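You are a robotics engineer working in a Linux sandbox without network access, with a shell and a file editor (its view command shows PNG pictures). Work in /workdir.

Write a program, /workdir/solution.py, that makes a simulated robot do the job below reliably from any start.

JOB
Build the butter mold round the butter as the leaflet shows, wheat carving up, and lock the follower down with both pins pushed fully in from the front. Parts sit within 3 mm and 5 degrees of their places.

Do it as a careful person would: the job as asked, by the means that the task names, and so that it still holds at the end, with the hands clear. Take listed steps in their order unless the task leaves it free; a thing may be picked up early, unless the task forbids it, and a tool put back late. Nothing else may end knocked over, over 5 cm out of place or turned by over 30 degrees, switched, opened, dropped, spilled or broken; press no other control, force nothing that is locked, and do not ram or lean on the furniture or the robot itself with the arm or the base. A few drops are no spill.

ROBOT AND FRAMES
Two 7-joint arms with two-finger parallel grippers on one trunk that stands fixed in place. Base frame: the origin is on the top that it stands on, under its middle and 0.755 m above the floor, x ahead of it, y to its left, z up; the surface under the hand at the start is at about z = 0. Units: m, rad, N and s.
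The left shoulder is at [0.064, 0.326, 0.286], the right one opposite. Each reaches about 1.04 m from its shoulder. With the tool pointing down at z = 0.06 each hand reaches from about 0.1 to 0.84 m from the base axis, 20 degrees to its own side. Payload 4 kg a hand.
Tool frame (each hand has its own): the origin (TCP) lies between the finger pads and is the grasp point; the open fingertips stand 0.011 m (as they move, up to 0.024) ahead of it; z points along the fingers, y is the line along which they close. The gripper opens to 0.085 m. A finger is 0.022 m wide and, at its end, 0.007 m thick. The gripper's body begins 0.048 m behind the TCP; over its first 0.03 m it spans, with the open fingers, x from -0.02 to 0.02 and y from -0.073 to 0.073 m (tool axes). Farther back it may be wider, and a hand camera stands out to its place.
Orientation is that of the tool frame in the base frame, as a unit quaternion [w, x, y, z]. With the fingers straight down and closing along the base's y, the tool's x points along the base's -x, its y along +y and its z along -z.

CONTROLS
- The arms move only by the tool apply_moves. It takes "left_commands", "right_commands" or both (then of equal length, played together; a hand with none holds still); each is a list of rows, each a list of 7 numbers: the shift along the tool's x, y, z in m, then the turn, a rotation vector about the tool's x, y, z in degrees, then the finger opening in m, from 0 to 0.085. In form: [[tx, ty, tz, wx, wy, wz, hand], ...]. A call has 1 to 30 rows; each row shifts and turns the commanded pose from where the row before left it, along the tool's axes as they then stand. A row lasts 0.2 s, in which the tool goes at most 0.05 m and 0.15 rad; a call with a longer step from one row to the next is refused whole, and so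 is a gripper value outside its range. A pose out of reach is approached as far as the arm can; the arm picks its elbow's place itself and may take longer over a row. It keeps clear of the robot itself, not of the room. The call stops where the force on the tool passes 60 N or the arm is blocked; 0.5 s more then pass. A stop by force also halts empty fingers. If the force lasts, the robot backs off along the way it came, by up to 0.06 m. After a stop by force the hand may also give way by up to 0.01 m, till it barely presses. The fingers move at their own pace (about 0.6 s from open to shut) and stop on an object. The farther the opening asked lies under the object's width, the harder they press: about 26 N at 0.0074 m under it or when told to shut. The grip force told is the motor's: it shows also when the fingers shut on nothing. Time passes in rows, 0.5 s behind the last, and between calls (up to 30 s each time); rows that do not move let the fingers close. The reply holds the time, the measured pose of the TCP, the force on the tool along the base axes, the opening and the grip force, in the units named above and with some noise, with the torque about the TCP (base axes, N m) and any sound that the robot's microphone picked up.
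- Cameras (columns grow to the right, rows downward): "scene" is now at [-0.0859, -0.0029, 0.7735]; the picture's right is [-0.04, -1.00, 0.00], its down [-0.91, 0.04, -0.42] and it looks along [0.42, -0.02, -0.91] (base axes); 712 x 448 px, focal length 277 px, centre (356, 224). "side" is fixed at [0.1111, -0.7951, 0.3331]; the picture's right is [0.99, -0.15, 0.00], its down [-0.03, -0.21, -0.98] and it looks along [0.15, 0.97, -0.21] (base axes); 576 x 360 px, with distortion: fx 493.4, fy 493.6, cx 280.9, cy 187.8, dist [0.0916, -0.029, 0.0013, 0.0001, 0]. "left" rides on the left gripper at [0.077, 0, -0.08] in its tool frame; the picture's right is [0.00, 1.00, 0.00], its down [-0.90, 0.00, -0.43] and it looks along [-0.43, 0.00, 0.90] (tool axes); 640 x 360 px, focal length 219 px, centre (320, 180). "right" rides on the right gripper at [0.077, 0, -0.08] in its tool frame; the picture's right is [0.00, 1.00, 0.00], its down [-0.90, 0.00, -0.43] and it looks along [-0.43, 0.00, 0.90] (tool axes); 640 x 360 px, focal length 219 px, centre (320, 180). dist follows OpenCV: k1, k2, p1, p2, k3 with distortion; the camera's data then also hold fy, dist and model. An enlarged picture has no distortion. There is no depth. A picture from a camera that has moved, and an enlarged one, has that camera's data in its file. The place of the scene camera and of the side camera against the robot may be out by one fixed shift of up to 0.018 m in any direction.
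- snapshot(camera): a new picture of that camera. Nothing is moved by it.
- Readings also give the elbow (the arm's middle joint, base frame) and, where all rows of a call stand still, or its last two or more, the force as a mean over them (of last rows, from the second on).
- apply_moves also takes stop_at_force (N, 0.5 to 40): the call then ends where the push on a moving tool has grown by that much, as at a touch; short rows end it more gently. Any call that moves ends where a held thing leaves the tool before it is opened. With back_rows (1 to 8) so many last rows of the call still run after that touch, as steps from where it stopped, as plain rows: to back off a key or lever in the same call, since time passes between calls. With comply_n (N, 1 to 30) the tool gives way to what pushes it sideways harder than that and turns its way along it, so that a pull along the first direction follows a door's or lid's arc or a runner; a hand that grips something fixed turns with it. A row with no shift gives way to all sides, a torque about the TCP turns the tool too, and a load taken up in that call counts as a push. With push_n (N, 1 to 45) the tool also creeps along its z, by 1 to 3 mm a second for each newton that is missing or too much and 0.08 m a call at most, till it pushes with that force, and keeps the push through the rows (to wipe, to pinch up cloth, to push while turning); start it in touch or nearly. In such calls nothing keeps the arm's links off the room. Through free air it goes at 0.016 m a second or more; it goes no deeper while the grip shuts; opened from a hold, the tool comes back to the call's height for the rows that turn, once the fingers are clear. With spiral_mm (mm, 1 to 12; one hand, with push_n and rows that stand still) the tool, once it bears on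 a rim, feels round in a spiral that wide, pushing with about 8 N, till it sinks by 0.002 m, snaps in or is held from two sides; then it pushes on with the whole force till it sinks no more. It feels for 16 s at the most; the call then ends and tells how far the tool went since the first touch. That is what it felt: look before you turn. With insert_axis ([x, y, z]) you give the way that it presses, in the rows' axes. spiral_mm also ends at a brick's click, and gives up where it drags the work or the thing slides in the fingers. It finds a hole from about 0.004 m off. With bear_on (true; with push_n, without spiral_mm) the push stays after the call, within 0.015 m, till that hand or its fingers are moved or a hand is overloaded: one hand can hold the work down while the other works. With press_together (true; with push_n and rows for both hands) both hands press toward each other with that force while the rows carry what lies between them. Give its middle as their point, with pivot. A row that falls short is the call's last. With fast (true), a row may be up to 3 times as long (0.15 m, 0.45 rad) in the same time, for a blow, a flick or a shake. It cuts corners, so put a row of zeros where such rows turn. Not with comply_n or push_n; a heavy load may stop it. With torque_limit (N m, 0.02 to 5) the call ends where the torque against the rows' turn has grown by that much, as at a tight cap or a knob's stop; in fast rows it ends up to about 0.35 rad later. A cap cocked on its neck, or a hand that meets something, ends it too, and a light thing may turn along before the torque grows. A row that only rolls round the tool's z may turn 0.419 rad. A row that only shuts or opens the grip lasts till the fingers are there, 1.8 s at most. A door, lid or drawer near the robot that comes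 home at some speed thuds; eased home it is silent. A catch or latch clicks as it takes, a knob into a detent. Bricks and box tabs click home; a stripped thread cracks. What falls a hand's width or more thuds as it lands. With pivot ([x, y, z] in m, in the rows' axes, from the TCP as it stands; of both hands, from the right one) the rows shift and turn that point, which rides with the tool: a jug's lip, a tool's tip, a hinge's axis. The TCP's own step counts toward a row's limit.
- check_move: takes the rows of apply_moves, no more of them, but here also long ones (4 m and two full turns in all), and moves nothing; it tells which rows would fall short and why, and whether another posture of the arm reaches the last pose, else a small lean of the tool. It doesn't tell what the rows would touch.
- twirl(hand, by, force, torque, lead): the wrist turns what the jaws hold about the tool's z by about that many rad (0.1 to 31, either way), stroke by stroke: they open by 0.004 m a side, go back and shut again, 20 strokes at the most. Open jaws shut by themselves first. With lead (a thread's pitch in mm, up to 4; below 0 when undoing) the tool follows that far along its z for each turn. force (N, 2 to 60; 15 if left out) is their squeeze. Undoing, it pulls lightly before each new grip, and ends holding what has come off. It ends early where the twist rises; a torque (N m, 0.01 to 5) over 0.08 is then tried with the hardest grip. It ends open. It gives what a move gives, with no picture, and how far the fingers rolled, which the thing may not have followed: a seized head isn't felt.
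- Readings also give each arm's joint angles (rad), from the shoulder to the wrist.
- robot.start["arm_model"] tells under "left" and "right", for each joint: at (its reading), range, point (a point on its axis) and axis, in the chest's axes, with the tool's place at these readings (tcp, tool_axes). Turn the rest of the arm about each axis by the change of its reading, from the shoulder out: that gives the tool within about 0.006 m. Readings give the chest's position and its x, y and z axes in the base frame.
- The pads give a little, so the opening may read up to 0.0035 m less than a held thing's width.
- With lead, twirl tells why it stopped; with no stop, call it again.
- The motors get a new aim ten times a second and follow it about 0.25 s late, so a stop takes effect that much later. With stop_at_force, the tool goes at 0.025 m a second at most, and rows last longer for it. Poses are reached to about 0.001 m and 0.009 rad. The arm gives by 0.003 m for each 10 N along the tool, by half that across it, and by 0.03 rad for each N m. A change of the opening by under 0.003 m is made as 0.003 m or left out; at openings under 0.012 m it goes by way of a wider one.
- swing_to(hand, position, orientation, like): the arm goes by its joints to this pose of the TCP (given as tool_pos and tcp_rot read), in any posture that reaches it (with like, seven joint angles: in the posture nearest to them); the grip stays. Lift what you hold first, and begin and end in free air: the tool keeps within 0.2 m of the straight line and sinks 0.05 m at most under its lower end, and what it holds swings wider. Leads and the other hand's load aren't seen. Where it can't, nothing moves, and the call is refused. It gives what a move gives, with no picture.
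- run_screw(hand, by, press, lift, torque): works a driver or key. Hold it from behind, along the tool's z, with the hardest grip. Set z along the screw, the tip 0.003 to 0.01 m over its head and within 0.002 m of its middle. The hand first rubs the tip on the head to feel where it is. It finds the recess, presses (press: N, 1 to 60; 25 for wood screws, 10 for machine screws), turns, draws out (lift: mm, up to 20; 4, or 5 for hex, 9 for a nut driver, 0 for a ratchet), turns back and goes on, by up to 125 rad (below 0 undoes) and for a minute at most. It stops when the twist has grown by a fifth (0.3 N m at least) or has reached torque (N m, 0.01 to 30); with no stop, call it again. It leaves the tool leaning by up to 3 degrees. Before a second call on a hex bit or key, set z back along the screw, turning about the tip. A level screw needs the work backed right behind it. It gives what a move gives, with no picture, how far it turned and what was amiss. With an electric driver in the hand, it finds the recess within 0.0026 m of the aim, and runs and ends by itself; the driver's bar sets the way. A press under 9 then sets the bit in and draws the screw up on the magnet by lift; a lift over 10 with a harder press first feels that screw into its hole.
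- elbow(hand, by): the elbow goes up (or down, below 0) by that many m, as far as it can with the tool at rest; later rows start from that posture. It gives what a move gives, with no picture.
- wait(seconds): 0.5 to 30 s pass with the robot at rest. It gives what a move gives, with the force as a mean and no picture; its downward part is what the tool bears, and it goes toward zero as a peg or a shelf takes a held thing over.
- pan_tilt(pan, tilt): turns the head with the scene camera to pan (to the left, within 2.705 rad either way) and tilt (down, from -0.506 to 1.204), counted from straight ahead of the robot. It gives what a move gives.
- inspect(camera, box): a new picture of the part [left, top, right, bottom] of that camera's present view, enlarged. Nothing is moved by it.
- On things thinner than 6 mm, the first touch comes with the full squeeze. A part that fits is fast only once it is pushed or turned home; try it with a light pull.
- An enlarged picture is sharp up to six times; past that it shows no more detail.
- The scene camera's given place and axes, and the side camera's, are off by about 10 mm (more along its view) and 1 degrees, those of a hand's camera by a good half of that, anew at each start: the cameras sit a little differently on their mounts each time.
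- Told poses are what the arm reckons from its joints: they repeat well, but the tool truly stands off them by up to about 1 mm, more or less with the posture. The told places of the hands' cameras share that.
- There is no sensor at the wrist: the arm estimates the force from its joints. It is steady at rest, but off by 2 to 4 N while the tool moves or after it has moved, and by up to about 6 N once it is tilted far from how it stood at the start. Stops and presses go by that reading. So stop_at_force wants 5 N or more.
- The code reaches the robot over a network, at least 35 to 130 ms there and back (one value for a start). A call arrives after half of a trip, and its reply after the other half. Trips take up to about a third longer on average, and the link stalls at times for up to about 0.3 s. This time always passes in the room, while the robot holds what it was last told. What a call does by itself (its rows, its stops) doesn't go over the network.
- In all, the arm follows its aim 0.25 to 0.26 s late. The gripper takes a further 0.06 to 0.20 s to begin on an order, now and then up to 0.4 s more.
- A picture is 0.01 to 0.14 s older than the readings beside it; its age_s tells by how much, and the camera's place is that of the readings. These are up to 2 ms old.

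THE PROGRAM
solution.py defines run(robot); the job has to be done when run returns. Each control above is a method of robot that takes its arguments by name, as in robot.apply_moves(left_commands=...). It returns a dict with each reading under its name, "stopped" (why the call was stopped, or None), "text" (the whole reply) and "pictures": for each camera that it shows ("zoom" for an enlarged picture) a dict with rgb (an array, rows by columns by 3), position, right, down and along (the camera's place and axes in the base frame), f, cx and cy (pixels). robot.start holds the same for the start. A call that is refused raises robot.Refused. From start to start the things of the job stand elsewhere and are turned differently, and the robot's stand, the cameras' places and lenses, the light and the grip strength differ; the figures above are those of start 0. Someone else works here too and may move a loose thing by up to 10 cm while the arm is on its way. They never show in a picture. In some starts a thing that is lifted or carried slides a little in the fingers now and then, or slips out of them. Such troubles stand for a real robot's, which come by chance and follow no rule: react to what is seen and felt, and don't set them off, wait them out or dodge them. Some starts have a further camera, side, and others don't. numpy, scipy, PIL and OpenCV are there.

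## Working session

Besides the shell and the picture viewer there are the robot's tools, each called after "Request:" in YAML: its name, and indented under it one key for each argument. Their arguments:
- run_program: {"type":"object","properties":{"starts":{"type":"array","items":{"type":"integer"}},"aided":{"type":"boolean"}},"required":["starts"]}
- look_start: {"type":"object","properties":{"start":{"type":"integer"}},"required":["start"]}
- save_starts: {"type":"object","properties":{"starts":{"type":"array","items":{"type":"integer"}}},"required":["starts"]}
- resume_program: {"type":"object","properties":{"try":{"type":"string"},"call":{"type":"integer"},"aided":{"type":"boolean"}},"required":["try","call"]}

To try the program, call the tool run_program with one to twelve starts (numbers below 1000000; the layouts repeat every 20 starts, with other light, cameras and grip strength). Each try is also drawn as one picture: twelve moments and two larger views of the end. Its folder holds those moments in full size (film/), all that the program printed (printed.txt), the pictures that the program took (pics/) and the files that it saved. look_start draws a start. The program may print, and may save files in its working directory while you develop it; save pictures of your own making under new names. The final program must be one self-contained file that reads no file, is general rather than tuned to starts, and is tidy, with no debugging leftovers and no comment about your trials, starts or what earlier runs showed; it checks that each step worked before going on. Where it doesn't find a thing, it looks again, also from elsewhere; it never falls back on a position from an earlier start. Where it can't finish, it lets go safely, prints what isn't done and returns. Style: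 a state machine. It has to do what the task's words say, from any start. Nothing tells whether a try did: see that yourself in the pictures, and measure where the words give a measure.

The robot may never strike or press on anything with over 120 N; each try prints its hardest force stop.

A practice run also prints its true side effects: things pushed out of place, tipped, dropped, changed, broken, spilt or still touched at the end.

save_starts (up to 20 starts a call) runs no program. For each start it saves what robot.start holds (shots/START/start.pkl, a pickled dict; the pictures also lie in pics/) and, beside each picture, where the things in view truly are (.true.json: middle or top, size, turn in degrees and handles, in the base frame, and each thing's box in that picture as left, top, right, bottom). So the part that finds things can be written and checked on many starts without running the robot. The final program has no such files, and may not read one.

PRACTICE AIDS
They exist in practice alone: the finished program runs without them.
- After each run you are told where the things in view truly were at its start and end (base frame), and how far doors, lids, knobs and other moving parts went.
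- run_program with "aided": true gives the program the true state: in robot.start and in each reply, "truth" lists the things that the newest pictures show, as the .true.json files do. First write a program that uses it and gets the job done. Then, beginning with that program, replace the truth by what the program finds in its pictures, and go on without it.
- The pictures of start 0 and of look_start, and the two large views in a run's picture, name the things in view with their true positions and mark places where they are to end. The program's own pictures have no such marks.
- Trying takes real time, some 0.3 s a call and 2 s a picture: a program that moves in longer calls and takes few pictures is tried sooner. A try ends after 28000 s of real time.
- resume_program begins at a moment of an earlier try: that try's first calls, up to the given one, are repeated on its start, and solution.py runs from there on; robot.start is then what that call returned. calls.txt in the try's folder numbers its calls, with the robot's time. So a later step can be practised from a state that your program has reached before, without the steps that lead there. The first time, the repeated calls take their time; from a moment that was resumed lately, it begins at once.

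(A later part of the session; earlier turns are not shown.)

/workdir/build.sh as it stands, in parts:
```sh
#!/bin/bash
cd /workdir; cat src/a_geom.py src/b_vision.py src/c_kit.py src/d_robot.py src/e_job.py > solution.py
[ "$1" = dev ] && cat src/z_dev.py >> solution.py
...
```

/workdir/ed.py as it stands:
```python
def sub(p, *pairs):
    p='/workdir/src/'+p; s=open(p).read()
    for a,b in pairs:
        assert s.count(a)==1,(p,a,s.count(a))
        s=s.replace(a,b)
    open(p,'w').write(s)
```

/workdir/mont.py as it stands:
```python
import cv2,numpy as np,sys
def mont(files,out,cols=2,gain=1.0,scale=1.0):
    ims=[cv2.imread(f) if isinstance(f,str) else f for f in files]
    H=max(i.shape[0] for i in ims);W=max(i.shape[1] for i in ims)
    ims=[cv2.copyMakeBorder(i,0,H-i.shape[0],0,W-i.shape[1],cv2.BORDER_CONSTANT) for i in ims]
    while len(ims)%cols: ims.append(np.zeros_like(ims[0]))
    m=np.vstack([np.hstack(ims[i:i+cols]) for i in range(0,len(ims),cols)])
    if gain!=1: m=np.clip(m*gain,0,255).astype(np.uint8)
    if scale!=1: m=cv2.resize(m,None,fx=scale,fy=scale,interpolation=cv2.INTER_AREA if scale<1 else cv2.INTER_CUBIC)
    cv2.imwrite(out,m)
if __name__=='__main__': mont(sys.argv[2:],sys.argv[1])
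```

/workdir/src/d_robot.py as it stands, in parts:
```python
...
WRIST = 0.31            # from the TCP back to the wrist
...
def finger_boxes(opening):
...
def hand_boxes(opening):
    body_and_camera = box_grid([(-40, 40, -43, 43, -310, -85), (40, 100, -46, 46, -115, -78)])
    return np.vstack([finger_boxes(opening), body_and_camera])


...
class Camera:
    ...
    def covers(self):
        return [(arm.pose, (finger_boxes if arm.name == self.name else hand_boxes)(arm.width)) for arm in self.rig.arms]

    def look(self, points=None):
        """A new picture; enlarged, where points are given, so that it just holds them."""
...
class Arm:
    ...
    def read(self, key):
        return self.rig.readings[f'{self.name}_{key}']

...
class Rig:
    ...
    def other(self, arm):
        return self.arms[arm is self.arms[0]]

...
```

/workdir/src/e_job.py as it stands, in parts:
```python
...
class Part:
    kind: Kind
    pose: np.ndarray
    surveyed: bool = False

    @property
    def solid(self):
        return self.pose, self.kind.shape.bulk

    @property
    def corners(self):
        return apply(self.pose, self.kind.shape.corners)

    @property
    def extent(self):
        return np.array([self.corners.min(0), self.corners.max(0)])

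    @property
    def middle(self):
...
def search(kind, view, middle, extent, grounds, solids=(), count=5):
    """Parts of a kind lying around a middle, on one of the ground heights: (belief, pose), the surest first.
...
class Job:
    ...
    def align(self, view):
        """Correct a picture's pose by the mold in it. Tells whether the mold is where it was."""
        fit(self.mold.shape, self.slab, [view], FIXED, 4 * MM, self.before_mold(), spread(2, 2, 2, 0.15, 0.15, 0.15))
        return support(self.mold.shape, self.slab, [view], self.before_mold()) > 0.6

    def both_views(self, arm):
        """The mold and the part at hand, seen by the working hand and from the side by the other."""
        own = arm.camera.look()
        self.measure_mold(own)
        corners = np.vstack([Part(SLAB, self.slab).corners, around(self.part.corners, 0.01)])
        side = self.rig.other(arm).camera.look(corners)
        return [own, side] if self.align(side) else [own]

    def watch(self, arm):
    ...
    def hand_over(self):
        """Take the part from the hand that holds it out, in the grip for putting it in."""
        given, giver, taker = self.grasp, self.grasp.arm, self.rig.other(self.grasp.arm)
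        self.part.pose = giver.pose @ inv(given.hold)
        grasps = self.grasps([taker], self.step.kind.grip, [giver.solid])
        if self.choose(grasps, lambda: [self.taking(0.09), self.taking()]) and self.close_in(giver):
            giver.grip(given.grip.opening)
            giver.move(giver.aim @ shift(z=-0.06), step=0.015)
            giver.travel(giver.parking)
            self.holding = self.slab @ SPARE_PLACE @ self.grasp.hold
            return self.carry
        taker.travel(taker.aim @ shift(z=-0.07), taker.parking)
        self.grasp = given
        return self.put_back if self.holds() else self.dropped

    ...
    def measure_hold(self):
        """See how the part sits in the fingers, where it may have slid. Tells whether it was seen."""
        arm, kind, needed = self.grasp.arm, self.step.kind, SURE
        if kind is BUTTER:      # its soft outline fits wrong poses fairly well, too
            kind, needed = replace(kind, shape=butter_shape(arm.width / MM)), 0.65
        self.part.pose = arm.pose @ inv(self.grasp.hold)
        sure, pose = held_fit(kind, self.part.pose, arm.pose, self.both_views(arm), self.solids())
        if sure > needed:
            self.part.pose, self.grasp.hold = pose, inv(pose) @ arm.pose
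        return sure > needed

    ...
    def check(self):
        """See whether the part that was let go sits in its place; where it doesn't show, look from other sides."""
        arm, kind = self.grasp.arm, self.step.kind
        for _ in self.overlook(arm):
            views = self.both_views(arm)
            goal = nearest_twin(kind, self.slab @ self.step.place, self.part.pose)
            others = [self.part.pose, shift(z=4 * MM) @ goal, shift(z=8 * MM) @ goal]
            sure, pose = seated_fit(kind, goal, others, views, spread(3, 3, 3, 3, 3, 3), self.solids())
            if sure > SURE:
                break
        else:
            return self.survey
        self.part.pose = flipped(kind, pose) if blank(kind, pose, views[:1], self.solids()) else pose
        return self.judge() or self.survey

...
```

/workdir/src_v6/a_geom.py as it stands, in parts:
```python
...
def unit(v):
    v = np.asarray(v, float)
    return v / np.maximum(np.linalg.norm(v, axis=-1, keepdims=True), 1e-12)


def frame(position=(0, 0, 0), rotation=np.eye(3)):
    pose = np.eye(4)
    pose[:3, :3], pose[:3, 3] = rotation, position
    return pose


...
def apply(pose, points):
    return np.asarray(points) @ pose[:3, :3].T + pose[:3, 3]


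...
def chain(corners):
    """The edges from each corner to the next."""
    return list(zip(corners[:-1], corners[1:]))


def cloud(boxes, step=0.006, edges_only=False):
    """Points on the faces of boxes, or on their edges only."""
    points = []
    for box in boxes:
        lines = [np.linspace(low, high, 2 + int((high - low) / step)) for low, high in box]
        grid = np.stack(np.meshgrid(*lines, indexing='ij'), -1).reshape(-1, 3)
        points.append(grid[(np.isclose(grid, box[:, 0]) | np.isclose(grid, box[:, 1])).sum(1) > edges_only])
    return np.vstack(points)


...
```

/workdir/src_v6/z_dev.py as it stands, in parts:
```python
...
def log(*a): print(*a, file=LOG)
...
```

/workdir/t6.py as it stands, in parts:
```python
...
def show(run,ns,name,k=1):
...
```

View /workdir/runs/051_start609/film.png

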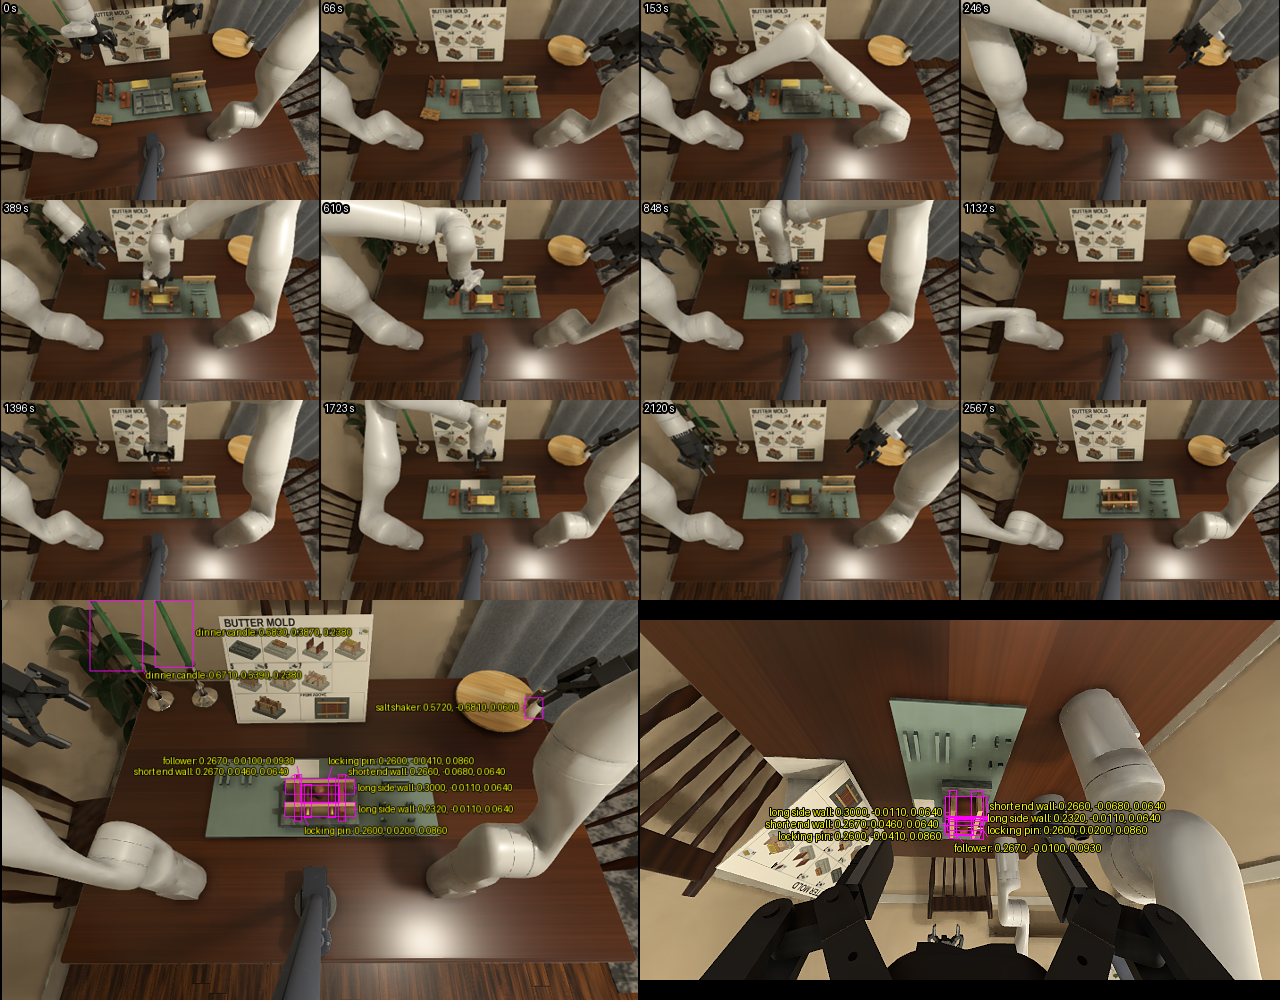

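```bash
cd /workdir; grep "^    \[\(43\|44\|45\|46\|47\|48\|49\|51\|52\)\]" runs/051_start609/log.txt | sed 's/  */ /g'; tail -14 runs/051_start609/log.txt | head -4; python3 -c "
from t6 import *
show('051_start609',[45,47],'a',1)"; 
cat > t52.py <<'EOF'
import re,glob,numpy as np
for run in sorted(glob.glob('runs/04[69]_*')+glob.glob('runs/05[01]_*')):
    L=open(run+'/log.txt').read().split('\n'); mold=None; out=[]; last=None; take=None; arm=''
    for l in L:
        m=re.search(r'err \[([^\]]*)\]',l); e=np.array(m.group(1).split(),float) if m else None
        if l.startswith('approach'): arm=re.search(r"\('(.)\w*', (-?\d+), (-?\d+)",l); arm=''.join(arm.groups()[:2]) if arm else ''
        if 'measure_mold' in l and e is not None: mold=e
        if 'take side wall' in l: take=e
        if 'measure_hold side wall' in l: last=e-mold
        if l.startswith('    move') and last is not None and 'off' in l and l.rstrip().endswith(']') and l.count('[')==2:
            z=float(re.search(r'off \[([^\]]*)\]',l).group(1).split()[2]); out.append(f'{arm:5s}[{last[0]:5.1f}{last[1]:5.1f}] z{z:5.1f}'); last=None
    print(run[5:],' | '.join(out[:4]))
EOF
python3 t52.py
```

```text
 [43] take side wall 0.99 [ 331. -234.9 13.1] [90.1 -0.2 -0. ] err [ 1. -0.1 1.1] (true yaw -90.0 tilt 0)
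 [44] measure_mold mold 0.87 [266.4 -20. 38.2] [ 0.1 -0.1 0.1] err [1.4 0.1 0.2] (true yaw -90.0 tilt 0)
 [45] measure_hold side wall 0.88 [0.66, 0.91] [299.9 -23.1 135.8] [-90.3 0.2 -0.2] err [ 1. -1.2 -0.2] (true yaw -90.0 tilt 0)
 [46] measure_mold mold 0.89 [266.6 -20.1 38.3] [ 0.1 -0.1 0.1] err [ 1.6 -0. 0.3] (true yaw -90.0 tilt 0)
 [47] measure_hold side wall 0.88 [0.65, 0.91] [300.6 -20.6 106.1] [-89.8 0.2 0.3] err [ 1.4 -1.7 0.1] (true yaw -90.0 tilt 0)
 [48] measure_mold mold 0.85 [266.5 -19.4 38.4] [ 0.2 -0. 0.1] err [1.5 0.6 0.4] (true yaw -90.0 tilt 0)
 [49] measure_hold side wall 0.93 [0.95, 0.92] [300.4 -13.7 108.3] [-89.8 2.4 0.2] err [ 1.3 -0.1 1.3] (true yaw -90.0 tilt 3)
 [51] measure_mold mold 0.78 [266.7 -19.2 38.3] [ 0.3 -0. 0.1] err [ 1.7 -0.2 0.3] (true yaw -90.0 tilt 0)
 [52] measure_hold side wall 0.93 [0.94, 0.92] [301. -15.4 107.3] [-89.7 2.7 0.3] err [ 0.9 -0.1 1.2] (true yaw -90.0 tilt 3)
    [459] back_to_displaced follower 0.69  [264.2 -11.9  72.7] [89.2  1.4 -0.1] err [-2.9 -1.3  6.7] (true yaw 90.0 tilt 0)
    [460] back_to_displaced pin 0.70  [262.3  19.4  87.3] [-0.2 -0.1 -0. ] err [ 2.3 -0.6  1.3] (true yaw -90.0 tilt 90)
scene [ 13.2 -12.1 -17.8  -0.3  -0.1   0.3] [ 2.1 17.1]
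left [-5.8  0.6  9.5 -0.7  0.   0.3] [-0.8 14.8]
046_start301 l0   [ -0.3  0.0] z  4.8 | r0   [ -0.5  0.0] z  3.2
046_start327 r0   [ -0.3 -1.4] z  8.9 | r0   [  0.1 -0.4] z 43.9 | r0   [  0.0  0.3] z 43.3 | r0   [  0.1  0.5] z 44.4
046_start348 l0   [  0.5 -1.4] z  4.6 | r0   [ -0.1 -0.3] z  7.1 | r0   [ -0.1 -0.4] z  7.4 | r0   [  0.3 -0.1] z  9.5
046_start370 l20  [  0.1 -0.3] z  4.1 | r0   [  0.2 -0.4] z  3.3
046_start392 l0   [ -0.2 -0.3] z  4.3 | r0   [ -0.1 -0.4] z  6.0 | r0   [ -0.3 -0.5] z  3.6
046_start415 l0   [  0.1  0.1] z  4.0 | r0   [ -0.6 -0.2] z  2.7
046_start437 r0   [ -0.6  0.4] z  4.0 | r0   [ -0.6  0.4] z  3.3
046_start459 l0   [ -0.4  0.9] z  4.1 | r0   [ -0.2  0.0] z  3.2
049_start500 l0   [  0.2  0.3] z  3.7 | r0   [ -0.3  0.9] z  3.3
049_start501 l0   [  0.1  0.2] z  7.9 | r0   [ -0.1 -0.3] z 34.9
049_start502 l0   [  0.2 -1.0] z  4.6 | r0   [ -0.9 -0.2] z  3.5
049_start503 r0   [ -0.4  0.7] z  4.4 | r0   [  0.0 -0.6] z  3.3
049_start504 l0   [  0.5  0.0] z  4.1 | r0   [ -0.5  0.0] z  3.2
049_start505 
049_start506 l0   [ -0.1 -0.1] z  3.7 | r0   [ -0.4  0.5] z  3.4
049_start509 r0   [  0.4  0.9] z  3.9 | r0   [ -0.2  0.0] z  4.1
049_start511 l0   [ -0.3 -0.2] z  4.4 | r0   [ -0.6 -0.4] z  3.0
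049_start513 r0   [ -0.4  0.2] z  4.4 | r0   [ -0.3 -0.1] z  3.8
050_start505 l0   [ -0.4  0.4] z  7.3 | r0   [  0.0  0.4] z  3.4
050_start507 r0   [ -0.2 -0.8] z  3.7 | r0   [ -0.5 -0.5] z  3.0
050_start508 l0   [ -0.4  0.0] z  4.5 | r0   [ -0.5 -0.3] z  3.1
050_start510 l0   [ -0.4 -1.1] z  4.8 | r0   [ -0.4 -0.3] z  3.4
050_start511 l20  [ -0.2 -0.3] z  3.9 | r0   [ -0.4 -0.8] z  9.7
050_start512 l0   [  0.2 -1.4] z  4.7 | r0   [  0.0 -0.6] z  3.8
050_start514 r0   [ -0.3 -0.2] z  3.5 | r0   [ -0.2 -0.6] z  3.3
050_start515 l0   [  0.2  0.1] z  4.1 | r0   [ -0.3 -1.4] z  3.7
050_start516 r0   [  0.5  1.8] z  9.0 | r0   [ -0.1  0.5] z  3.5
050_start517 r0   [  0.1  0.1] z  3.5 | r0   [ -0.5  0.1] z  3.4
050_start518 l0   [ -0.2  0.3] z  4.5 | r0   [  0.1  0.3] z  3.3
050_start519 l0   [ -0.2  0.9] z  3.8 | r0   [  0.1  0.2] z  3.1
051_start600 l0   [ -0.7  0.3] z  4.3 | r0   [ -0.5 -0.3] z  3.4
051_start601 l0   [ -0.2 -0.6] z  3.6 | r0   [  0.1 -0.3] z  3.2
051_start602 l0   [  0.0  0.3] z  8.6 | r0   [  0.0 -0.3] z  9.4
051_start603 r0   [  0.4  0.2] z  4.1 | r0   [  0.2 -0.2] z  3.8
051_start604 l0   [  0.2  0.0] z 10.3 | r38  [ -0.6  0.5] z  9.6
051_start606 l0   [ -0.4 -0.2] z  3.8 | r0   [ -0.1 -0.1] z  3.0
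051_start608 l0   [  0.2  0.2] z  6.5 | r0   [ -0.3  0.3] z  9.5
051_start609 r0   [ -0.2 -1.7] z 36.2 | r0   [ -0.2 -0.8] z 35.8 | r0   [ -0.8  0.1] z 22.9 | r0   [ -0.7  0.0] z 43.2
051_start610 l0   [ -0.1 -1.1] z  9.6 | l0   [ -0.1  0.5] z  7.5 | r0   [  0.2 -0.9] z  3.1
051_start611 l0   [  0.3  0.0] z  4.2 | r0   [ -0.3 -0.2] z  3.6
051_start612 l0   [  0.1 -0.1] z  4.2 | r0   [ -0.5 -0.7] z  3.3
051_start613 r0   [  0.6  0.0] z  4.0 | r0   [  0.3  0.7] z  3.0
```

View /workdir/v/a.png

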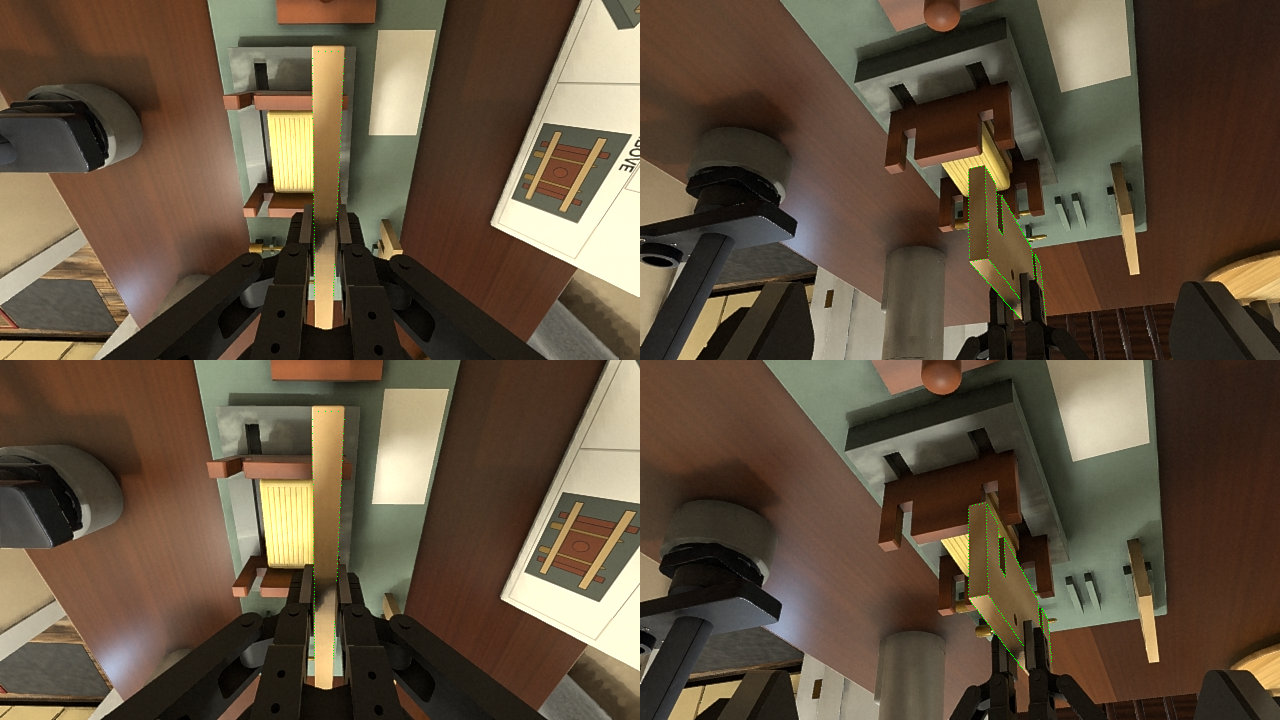

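```bash
cd /workdir; cat > p3.py <<'EOF'
from ed import sub
sub('e_job.py',
('''    def both_views(self, arm):
        """The mold and the part at hand, seen by the working hand and from the side by the other."""
''','''    def all_views(self, arm):
        """The mold and the part at hand, seen by the working hand, from the side by the other, and by the head."""
'''),
('''        side = self.rig.other(arm).camera.look(corners)
        return [own, side] if self.align(side) else [own]
''','''        return [own, *filter(self.align, [camera.look(corners) for camera in (self.rig.other(arm).camera, self.rig.scene)])]
'''),
("arm.pose, self.both_views(arm), self","arm.pose, self.all_views(arm), self"),
("views = self.both_views(arm)","views = self.all_views(arm)"))
sub('d_robot.py',
('''        return [(arm.pose, (finger_boxes if arm.name == self.name else hand_boxes)(arm.width)) for arm in self.rig.arms]
''','''        return [solid for arm in self.rig.arms
                for solid in ([(arm.pose, finger_boxes(arm.width))] if arm.name == self.name else arm.solids)]
'''),
('''    @property
    def solid(self):
        return self.pose, hand_boxes(self.width)
''','''    @property
    def solids(self):
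        """The hand, the forearm and the upper arm."""
        joints = apply(self.pose, [0, 0, -WRIST]), np.array(self.read('elbow')), self.shoulder
        return [(self.pose, hand_boxes(self.width)), *(beam(a, b, 0.05) for a, b in chain(joints))]
'''))
sub('e_job.py',("self.step.kind.grip, [giver.solid])","self.step.kind.grip, giver.solids[:1])"))
sub('a_geom.py',
('''def cloud(boxes, step''','''def beam(a, b, radius):
    """A pose and a box that hold a rod from a to b."""
    along = unit(b - a)
    side = unit(np.cross(along, [0.3, 0.5, 0.8]))
    box = [[(-radius, radius), (-radius, radius), (-radius, np.linalg.norm(b - a) + radius)]]
    return frame(a, np.stack([side, np.cross(along, side), along], 1)), np.array(box)


def cloud(boxes, step'''))
EOF
python3 p3.py; grep -n "\.solid\b" src/*.py | grep -i "arm\|giver"; ./build.sh dev; grep -n "both_views" *.py src/*.py | head
```

```text
1966 solution.py
e4.py:44:('''        views = self.both_views(arm)
e4.py:50:''','''        sure, pose = held_fit(kind, self.part.pose, arm.pose, self.both_views(arm), self.solids())
p3.py:3:('''    def both_views(self, arm):
p3.py:12:("arm.pose, self.both_views(arm), self","arm.pose, self.all_views(arm), self"),
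p3.py:13:("views = self.both_views(arm)","views = self.all_views(arm)"))
sol_dev.py:891:    def both_views(self, arm):
sol_dev.py:1171:        views = self.both_views(arm)
sol_dev.py:1227:        views = self.both_views(self.grasp.arm)
```

Request:
run_program:
  starts: [609,516,512,610,501,613]
  aided: true

```text
start 609: the program ran to its end; ended at 729 s after 430 calls; force stops 0; side effects: none; picture: runs/052_start609/film.png
truly, at the start (base frame, m): carved wheat block middle [0.198, 0.259, 0.018], turned 76.0 degrees; short end wall middle [0.355, 0.265, 0.046], turned 0.0 degrees; long side wall middle [0.33, -0.235, 0.046], turned -90.0 degrees; locking pin middle [0.236, -0.19, 0.03], turned -90.0 degrees; short end wall middle [0.355, 0.2, 0.046], turned 0.0 degrees; long side wall middle [0.395, -0.235, 0.046], turned -90.0 degrees; locking pin middle [0.236, -0.265, 0.03], turned -90.0 degrees; worked butter middle [0.388, 0.045, 0.023], turned -90.0 degrees; follower middle [0.3, 0.135, 0.039], turned 0.0 degrees; soapstone slab middle [0.265, -0.02, 0.028], turned -90.0 degrees; butter making board middle [0.3, -0.02, 0.017], turned -90.0 degrees; leaflet middle [0.665, 0.05, 0.133], turned -90.0 degrees; dinner candle middle [0.683, 0.387, 0.238], turned 100.0 degrees
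truly, at the end (base frame, m): carved wheat block middle [0.265, -0.02, 0.044], turned 90.0 degrees; short end wall middle [0.266, 0.037, 0.064], turned 0.0 degrees; long side wall middle [0.299, -0.021, 0.064], turned -90.0 degrees; locking pin middle [0.259, 0.01, 0.086], turned -90.0 degrees; short end wall middle [0.266, -0.077, 0.064], turned 0.0 degrees; long side wall middle [0.231, -0.021, 0.064], turned -90.0 degrees; locking pin middle [0.259, -0.052, 0.086], turned -90.0 degrees; worked butter middle [0.266, -0.021, 0.061], turned -91.0 degrees; follower middle [0.266, -0.02, 0.099], turned -90.0 degrees; dinner candle middle [0.671, 0.539, 0.238], turned 97.0 degrees; dinner candle middle [0.683, 0.387, 0.238], turned 100.0 degrees; salt shaker middle [0.572, -0.681, 0.06], turned -116.0 degrees
truly, parts that move: serving turntable turns from 0 (shut) to 360 (open) degrees: -0 at the start, -0 to -0 on the way, -0 at the end
The mold is built and both pins are in.
{'find_part': 9, 'approach': 9, 'carry': 9, 'dropped': 0, 'put_back': 0, 'push_pin': 2, 'hand_over': 0, 'survey': 0} 791

start 516: the program ran to its end; ended at 824 s after 480 calls; force stops 0; side effects: none; picture: runs/052_start516/film.png
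truly, at the start (base frame, m): carved wheat block middle [0.206, 0.233, 0.018], turned -113.0 degrees; short end wall middle [0.355, 0.215, 0.046], turned 0.0 degrees; long side wall middle [0.33, -0.285, 0.046], turned -90.0 degrees; locking pin middle [0.236, -0.24, 0.03], turned -90.0 degrees; short end wall middle [0.355, 0.15, 0.046], turned 0.0 degrees; long side wall middle [0.395, -0.285, 0.046], turned -90.0 degrees; locking pin middle [0.236, -0.315, 0.03], turned -90.0 degrees; worked butter middle [0.402, 0.041, 0.023], turned -85.0 degrees; follower middle [0.3, 0.085, 0.039], turned 0.0 degrees; dinner candle middle [0.652, 0.357, 0.238], turned 84.0 degrees; leaflet middle [0.665, 0.0, 0.133], turned -90.0 degrees; butter making board middle [0.3, -0.07, 0.017], turned -90.0 degrees; soapstone slab middle [0.265, -0.07, 0.028], turned -90.0 degrees; candlestick middle [0.652, 0.356, 0.07], turned -101.0 degrees; dinner candle middle [0.697, 0.474, 0.238], turned 100.0 degrees; serving turntable middle [0.637, -0.626, 0.022], turned to -0.0 degrees (shut 0.0, open 360.0)
truly, at the end (base frame, m): carved wheat block middle [0.265, -0.07, 0.044], turned -90.0 degrees; short end wall middle [0.265, -0.013, 0.064], turned 0.0 degrees; long side wall middle [0.299, -0.07, 0.064], turned -90.0 degrees; locking pin middle [0.259, -0.039, 0.086], turned -90.0 degrees; short end wall middle [0.265, -0.127, 0.064], turned 0.0 degrees; long side wall middle [0.231, -0.07, 0.064], turned -90.0 degrees; locking pin middle [0.259, -0.101, 0.086], turned -90.0 degrees; worked butter middle [0.265, -0.07, 0.061], turned -90.0 degrees; follower middle [0.265, -0.071, 0.099], turned 90.0 degrees; dinner candle middle [0.652, 0.357, 0.238], turned 84.0 degrees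; dinner candle middle [0.697, 0.474, 0.238], turned 100.0 degrees
truly, parts that move: serving turntable turns from 0 (shut) to 360 (open) degrees: -0 at the start, -0 to -0 on the way, -0 at the end
the left end wall slipped out of the fingers; looking for it
The mold is built and both pins are in.
{'find_part': 10, 'approach': 10, 'carry': 10, 'dropped': 1, 'put_back': 0, 'push_pin': 2, 'hand_over': 0, 'survey': 1} 834

start 512: the program ran to its end; ended at 709 s after 421 calls; force stops 0; side effects: none; picture: runs/052_start512/film.png
truly, at the start (base frame, m): carved wheat block middle [0.174, 0.244, 0.018], turned -158.0 degrees; short end wall middle [0.355, 0.315, 0.046], turned 0.0 degrees; long side wall middle [0.33, -0.185, 0.046], turned -90.0 degrees; locking pin middle [0.236, -0.14, 0.03], turned -90.0 degrees; short end wall middle [0.355, 0.25, 0.046], turned 0.0 degrees; long side wall middle [0.395, -0.185, 0.046], turned -90.0 degrees; locking pin middle [0.236, -0.215, 0.03], turned -90.0 degrees; worked butter middle [0.388, 0.095, 0.023], turned -90.0 degrees; follower middle [0.3, 0.185, 0.039], turned 0.0 degrees; dinner candle middle [0.661, 0.455, 0.238], turned 100.0 degrees; leaflet middle [0.665, 0.1, 0.133], turned -90.0 degrees; candlestick middle [0.661, 0.454, 0.07], turned -84.0 degrees; soapstone slab middle [0.265, 0.03, 0.028], turned -90.0 degrees; dinner candle middle [0.703, 0.579, 0.238], turned 91.0 degrees; butter making board middle [0.3, 0.03, 0.017], turned -90.0 degrees; candlestick middle [0.704, 0.578, 0.07], turned -93.0 degrees
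truly, at the end (base frame, m): carved wheat block middle [0.265, 0.03, 0.044], turned -90.0 degrees; short end wall middle [0.266, 0.086, 0.064], turned 0.0 degrees; long side wall middle [0.299, 0.029, 0.064], turned -90.0 degrees; locking pin middle [0.259, 0.06, 0.086], turned -90.0 degrees; short end wall middle [0.266, -0.028, 0.064], turned 0.0 degrees; long side wall middle [0.231, 0.029, 0.064], turned -90.0 degrees; locking pin middle [0.259, -0.003, 0.086], turned -90.0 degrees; worked butter middle [0.266, 0.03, 0.061], turned -90.0 degrees; follower middle [0.266, 0.029, 0.099], turned 90.0 degrees; dinner candle middle [0.661, 0.455, 0.238], turned 100.0 degrees; dinner candle middle [0.703, 0.579, 0.238], turned 91.0 degrees; salt shaker middle [0.595, -0.628, 0.06], turned -101.0 degrees
truly, parts that move: serving turntable turns from 0 (shut) to 360 (open) degrees: -0 at the start, -0 to -0 on the way, -0 at the end
The mold is built and both pins are in.
{'find_part': 9, 'approach': 9, 'carry': 9, 'dropped': 0, 'put_back': 0, 'push_pin': 2, 'hand_over': 0, 'survey': 0} 768

start 610: the program ran to its end; ended at 770 s after 441 calls; force stops 0; side effects: none; picture: runs/052_start610/film.png
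truly, at the start (base frame, m): carved wheat block middle [0.173, 0.215, 0.018], turned -104.0 degrees; short end wall middle [0.305, 0.215, 0.046], turned 0.0 degrees; long side wall middle [0.28, -0.285, 0.046], turned -90.0 degrees; locking pin middle [0.186, -0.24, 0.03], turned -90.0 degrees; short end wall middle [0.305, 0.15, 0.046], turned 0.0 degrees; long side wall middle [0.345, -0.285, 0.046], turned -90.0 degrees; locking pin middle [0.186, -0.315, 0.03], turned -90.0 degrees; worked butter middle [0.338, -0.005, 0.023], turned -90.0 degrees; follower middle [0.25, 0.085, 0.039], turned 0.0 degrees; dinner candle middle [0.589, 0.354, 0.238], turned 76.0 degrees; leaflet middle [0.615, 0.0, 0.133], turned -90.0 degrees; serving turntable middle [0.528, -0.52, 0.022], turned to -0.0 degrees (shut 0.0, open 360.0); dinner candle middle [0.609, 0.486, 0.238], turned 101.0 degrees; butter making board middle [0.25, -0.07, 0.017], turned -90.0 degrees; candlestick middle [0.589, 0.353, 0.07], turned -108.0 degrees; salt shaker middle [0.516, -0.629, 0.06], turned -83.0 degrees
truly, at the end (base frame, m): carved wheat block middle [0.215, -0.07, 0.044], turned -90.0 degrees; short end wall middle [0.216, -0.013, 0.064], turned 0.0 degrees; long side wall middle [0.249, -0.071, 0.064], turned -90.0 degrees; locking pin middle [0.209, -0.039, 0.086], turned -90.0 degrees; short end wall middle [0.216, -0.127, 0.064], turned 0.0 degrees; long side wall middle [0.181, -0.071, 0.064], turned -90.0 degrees; locking pin middle [0.209, -0.101, 0.086], turned -90.0 degrees; worked butter middle [0.215, -0.069, 0.061], turned -90.0 degrees; follower middle [0.215, -0.07, 0.099], turned -90.0 degrees; dinner candle middle [0.589, 0.354, 0.238], turned 76.0 degrees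; dinner candle middle [0.609, 0.486, 0.238], turned 101.0 degrees; salt shaker middle [0.516, -0.629, 0.06], turned -83.0 degrees; serving turntable middle [0.528, -0.52, 0.022], turned to -0.0 degrees (shut 0.0, open 360.0); pepper shaker middle [0.567, -0.623, 0.06], turned -83.0 degrees; candlestick middle [0.589, 0.353, 0.07], turned -108.0 degrees; candlestick middle [0.609, 0.485, 0.07], turned -83.0 degrees
truly, parts that move: serving turntable turns from 0 (shut) to 360 (open) degrees: -0 at the start, -0 to -0 on the way, -0 at the end
The mold is built and both pins are in.
{'find_part': 9, 'approach': 10, 'carry': 9, 'dropped': 0, 'put_back': 0, 'push_pin': 2, 'hand_over': 0, 'survey': 0} 842

start 501: the program ran to its end; ended at 719 s after 434 calls; force stops 0; side effects: none; picture: runs/052_start501/film.png
truly, at the start (base frame, m): carved wheat block middle [0.188, 0.265, 0.018], turned -97.0 degrees; short end wall middle [0.305, 0.265, 0.046], turned 0.0 degrees; long side wall middle [0.28, -0.235, 0.046], turned -90.0 degrees; locking pin middle [0.186, -0.19, 0.03], turned -90.0 degrees; short end wall middle [0.305, 0.2, 0.046], turned 0.0 degrees; long side wall middle [0.345, -0.235, 0.046], turned -90.0 degrees; locking pin middle [0.186, -0.265, 0.03], turned -90.0 degrees; worked butter middle [0.338, 0.045, 0.023], turned -90.0 degrees; follower middle [0.25, 0.135, 0.039], turned 0.0 degrees; dinner candle middle [0.602, 0.371, 0.238], turned 63.0 degrees; leaflet middle [0.615, 0.05, 0.133], turned -90.0 degrees; candlestick middle [0.602, 0.37, 0.07], turned -122.0 degrees; butter making board middle [0.25, -0.02, 0.017], turned -90.0 degrees; soapstone slab middle [0.215, -0.02, 0.028], turned -90.0 degrees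; dinner candle middle [0.645, 0.539, 0.238], turned 95.0 degrees
truly, at the end (base frame, m): carved wheat block middle [0.215, -0.02, 0.044], turned -90.0 degrees; short end wall middle [0.216, 0.037, 0.064], turned 0.0 degrees; long side wall middle [0.249, -0.02, 0.064], turned -90.0 degrees; locking pin middle [0.209, 0.011, 0.086], turned -90.0 degrees; short end wall middle [0.216, -0.077, 0.064], turned 0.0 degrees; long side wall middle [0.181, -0.021, 0.064], turned -90.0 degrees; locking pin middle [0.209, -0.052, 0.086], turned -90.0 degrees; worked butter middle [0.216, -0.02, 0.061], turned -90.0 degrees; follower middle [0.215, -0.021, 0.099], turned -90.0 degrees; dinner candle middle [0.602, 0.371, 0.238], turned 63.0 degrees; dinner candle middle [0.645, 0.539, 0.238], turned 95.0 degrees; candlestick middle [0.602, 0.37, 0.07], turned -122.0 degrees; serving turntable middle [0.591, -0.567, 0.022], turned to -0.0 degrees (shut 0.0, open 360.0); turntable foot middle [0.591, -0.567, 0.007], turned -62.0 degrees
truly, parts that move: serving turntable turns from 0 (shut) to 360 (open) degrees: -0 at the start, -0 to -0 on the way, -0 at the end
The mold is built and both pins are in.
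{'find_part': 9, 'approach': 9, 'carry': 9, 'dropped': 0, 'put_back': 0, 'push_pin': 2, 'hand_over': 0, 'survey': 0} 781

start 613: the program ran to its end; ended at 719 s after 412 calls; force stops 0; side effects: none; picture: runs/052_start613/film.png
truly, at the start (base frame, m): carved wheat block middle [0.205, 0.154, 0.018], turned 159.0 degrees; short end wall middle [0.355, 0.165, 0.046], turned 0.0 degrees; long side wall middle [0.33, -0.335, 0.046], turned -90.0 degrees; locking pin middle [0.236, -0.29, 0.03], turned -90.0 degrees; short end wall middle [0.355, 0.1, 0.046], turned 0.0 degrees; long side wall middle [0.395, -0.335, 0.046], turned -90.0 degrees; locking pin middle [0.236, -0.365, 0.03], turned -90.0 degrees; worked butter middle [0.387, -0.119, 0.023], turned 75.0 degrees; follower middle [0.3, 0.035, 0.039], turned 0.0 degrees; dinner candle middle [0.655, 0.255, 0.238], turned 105.0 degrees; leaflet middle [0.665, -0.05, 0.133], turned -90.0 degrees; serving turntable middle [0.615, -0.673, 0.022], turned to -0.0 degrees (shut 0.0, open 360.0); soapstone slab middle [0.265, -0.12, 0.028], turned -90.0 degrees; butter making board middle [0.3, -0.12, 0.017], turned -90.0 degrees; candlestick middle [0.656, 0.254, 0.07], turned -79.0 degrees; dinner candle middle [0.651, 0.431, 0.238], turned 104.0 degrees
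truly, at the end (base frame, m): carved wheat block middle [0.265, -0.12, 0.044], turned 90.0 degrees; short end wall middle [0.266, -0.063, 0.064], turned 0.0 degrees; long side wall middle [0.299, -0.119, 0.064], turned -90.0 degrees; locking pin middle [0.259, -0.089, 0.086], turned -90.0 degrees; short end wall middle [0.266, -0.177, 0.064], turned 0.0 degrees; long side wall middle [0.231, -0.12, 0.064], turned -90.0 degrees; locking pin middle [0.259, -0.151, 0.086], turned -90.0 degrees; worked butter middle [0.265, -0.119, 0.061], turned 90.0 degrees; follower middle [0.265, -0.12, 0.099], turned -90.0 degrees; dinner candle middle [0.651, 0.431, 0.238], turned 104.0 degrees; dinner candle middle [0.655, 0.255, 0.238], turned 105.0 degrees
truly, parts that move: serving turntable turns from 0 (shut) to 360 (open) degrees: -0 at the start, -0 to -0 on the way, -0 at the end
The mold is built and both pins are in.
{'find_part': 9, 'approach': 10, 'carry': 9, 'dropped': 0, 'put_back': 0, 'push_pin': 2, 'hand_over': 0, 'survey': 0} 750
```

```bash
cd /workdir; cat > t53.py <<'EOF'
import re,glob,sys,numpy as np,collections
def stats(pats):
    R=collections.defaultdict(list); N=collections.defaultdict(list); Z=collections.defaultdict(list); B=collections.defaultdict(list)
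    for run in sorted(sum((glob.glob('runs/'+p) for p in pats),[])):
        if run.endswith('051_start609'): continue
        mold=last=None
        for l in open(run+'/log.txt'):
            m=re.search(r'err \[([^\]]*)\]',l); e=np.array(m.group(1).split(),float) if m else None
            if 'measure_mold' in l and e is not None: mold=e
            h=re.search(r'\] (measure_hold|check) ([a-z ]+) ([0-9.]+) (\[[0-9., ]*\])?',l)
            if h and e is not None:
                n=len(h.group(4).split(',')) if h.group(4) else 1
                if h.group(1)=='check': R['check '+h.group(2)].append(e-mold); N['check '+h.group(2)].append(n); B['check '+h.group(2)].append(float(h.group(3)))
                else: last=h.group(2),e-mold,n,float(h.group(3))
            if l.startswith('    move') and last and l.count('[')==2:
                R[last[0]].append(last[1]); N[last[0]].append(last[2]); B[last[0]].append(last[3]); Z[last[0]].append(float(re.search(r'off \[([^\]]*)\]',l).group(1).split()[2])); last=None
    for k in sorted(R):
        a=np.array(R[k]); print(f'{k:18s} n={len(a):3d} views {np.mean(N[k]):.1f} belief min {min(B[k]):.2f} mean',a.mean(0).round(2),'sd',a.std(0).round(2),'max',np.abs(a).max(0).round(1), 'z>5.5:',np.round([z for z in Z[k] if z>5.5]).astype(int).tolist() if k in Z else '')
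for p in sys.argv[1:]: print(p); stats(p.split(','))
EOF
python3 t53.py '050_*,051_*' '052_*'; python3 t52.py | tail -1; sed -i "s/'runs\/04\[69\]_\*')+glob.glob('runs\/05\[01\]_\*'/'runs\/'+__import__('sys').argv[1]/" t52.py; python3 t52.py '052_*'
```

```text
050_*,051_*
butter             n= 23 views 2.0 belief min 0.89 mean [-0.07  0.06  0.09] sd [0.32 0.64 0.3 ] max [0.8 1.1 0.7] z>5.5: []
check butter       n= 23 views 2.0 belief min 0.88 mean [ 0.03 -0.02  0.58] sd [0.31 0.72 0.55] max [0.6 1.6 1.3] z>5.5: 
check end wall     n= 46 views 2.0 belief min 0.52 mean [0.14 0.01 0.02] sd [0.32 0.35 0.21] max [0.7 0.8 0.6] z>5.5: 
check follower     n= 23 views 2.0 belief min 0.59 mean [-0.14  0.1  -0.16] sd [0.23 0.63 0.29] max [0.6 1.3 0.6] z>5.5: 
check pin          n=106 views 2.0 belief min 0.52 mean [0.78 0.06 0.26] sd [1.99 0.53 0.43] max [16.7  2.3  1.2] z>5.5: 
check side wall    n= 46 views 2.0 belief min 0.75 mean [-0.   -0.05  0.37] sd [0.29 0.45 0.32] max [1.1 1.1 0.9] z>5.5: 
check wheat block  n= 24 views 2.0 belief min 0.56 mean [ 0.52 -0.88  0.17] sd [2.25 5.02 0.2 ] max [11.2 24.9  0.6] z>5.5: 
end wall           n= 46 views 2.0 belief min 0.61 mean [0.01 0.17 0.1 ] sd [0.4  0.44 0.37] max [1.  0.9 0.9] z>5.5: [8]
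follower           n= 46 views 2.0 belief min 0.54 mean [-0.18 -0.06 -0.17] sd [0.47 0.56 0.49] max [1.2 1.7 1.1] z>5.5: []
pin                n= 92 views 2.0 belief min 0.68 mean [-0.35  0.27  0.11] sd [0.87 0.59 0.5 ] max [6.6 1.7 1.7] z>5.5: []
side wall          n= 47 views 2.0 belief min 0.84 mean [-0.11 -0.11  0.66] sd [0.3  0.59 0.54] max [0.7 1.8 2. ] z>5.5: [7, 10, 9, 9, 9, 10, 10, 6, 10, 10, 8]
wheat block        n= 23 views 2.0 belief min 0.75 mean [-0.03  0.14 -0.09] sd [0.32 0.28 0.35] max [0.7 0.7 1.3] z>5.5: []
052_*
butter             n=  6 views 3.0 belief min 0.87 mean [0.05 0.07 0.23] sd [0.39 0.3  0.38] max [0.6 0.5 0.9] z>5.5: []
check butter       n=  6 views 3.0 belief min 0.72 mean [ 0.03  0.12 -0.07] sd [0.51 0.16 0.91] max [1.  0.3 1.8] z>5.5: 
check end wall     n= 12 views 3.0 belief min 0.70 mean [ 0.23 -0.02 -0.08] sd [0.37 0.24 0.13] max [0.7 0.6 0.3] z>5.5: 
check follower     n=  6 views 3.0 belief min 0.71 mean [-0.05  0.2  -0.32] sd [0.5  0.42 0.12] max [1.  0.6 0.5] z>5.5: 
check pin          n= 24 views 3.0 belief min 0.53 mean [0.3  0.22 0.1 ] sd [0.53 0.45 0.39] max [1.6 1.  0.8] z>5.5: 
check side wall    n= 12 views 3.0 belief min 0.91 mean [0.11 0.23 0.22] sd [0.25 0.35 0.27] max [0.5 0.7 0.7] z>5.5: 
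check wheat block  n=  6 views 3.0 belief min 0.89 mean [0.05 0.02 0.13] sd [0.3  0.18 0.05] max [0.5 0.3 0.2] z>5.5: 
end wall           n= 12 views 3.0 belief min 0.75 mean [-0.08  0.1   0.29] sd [0.2  0.34 0.4 ] max [0.4 0.6 0.7] z>5.5: []
follower           n= 12 views 3.0 belief min 0.70 mean [ 0.13  0.28 -0.12] sd [0.42 0.31 0.34] max [1.2 0.8 0.6] z>5.5: []
pin                n= 24 views 3.0 belief min 0.69 mean [-0.34  0.37  0.05] sd [0.52 0.47 0.54] max [1.4 1.7 0.9] z>5.5: []
side wall          n= 13 views 3.0 belief min 0.87 mean [0.04 0.02 0.31] sd [0.32 0.36 0.5 ] max [0.7 0.8 1.2] z>5.5: [10, 36, 6]
wheat block        n=  6 views 3.0 belief min 0.91 mean [-0.    0.1   0.02] sd [0.3  0.23 0.23] max [0.5 0.4 0.4] z>5.5: []
051_start613 r0   [  0.6  0.0] z  4.0 | r0   [  0.3  0.7] z  3.0
052_start501 l0   [ -0.5  0.1] z  4.5 | r0   [  0.3  0.5] z  3.3
052_start512 l0   [ -0.3 -0.2] z 10.2 | r0   [  0.3  0.0] z 35.9
052_start516 r0   [  0.0  0.1] z  3.9 | r0   [  0.2  0.1] z  6.3 | r0   [  0.7 -0.4] z  2.8
052_start609 r0   [  0.0  0.1] z  3.8 | r0   [  0.1  0.1] z  2.9
052_start610 l0   [ -0.4 -0.2] z  2.9 | r0   [  0.3  0.8] z  3.1
052_start613 r0   [ -0.2 -0.1] z  2.7 | r0   [  0.0 -0.7] z  3.5
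```

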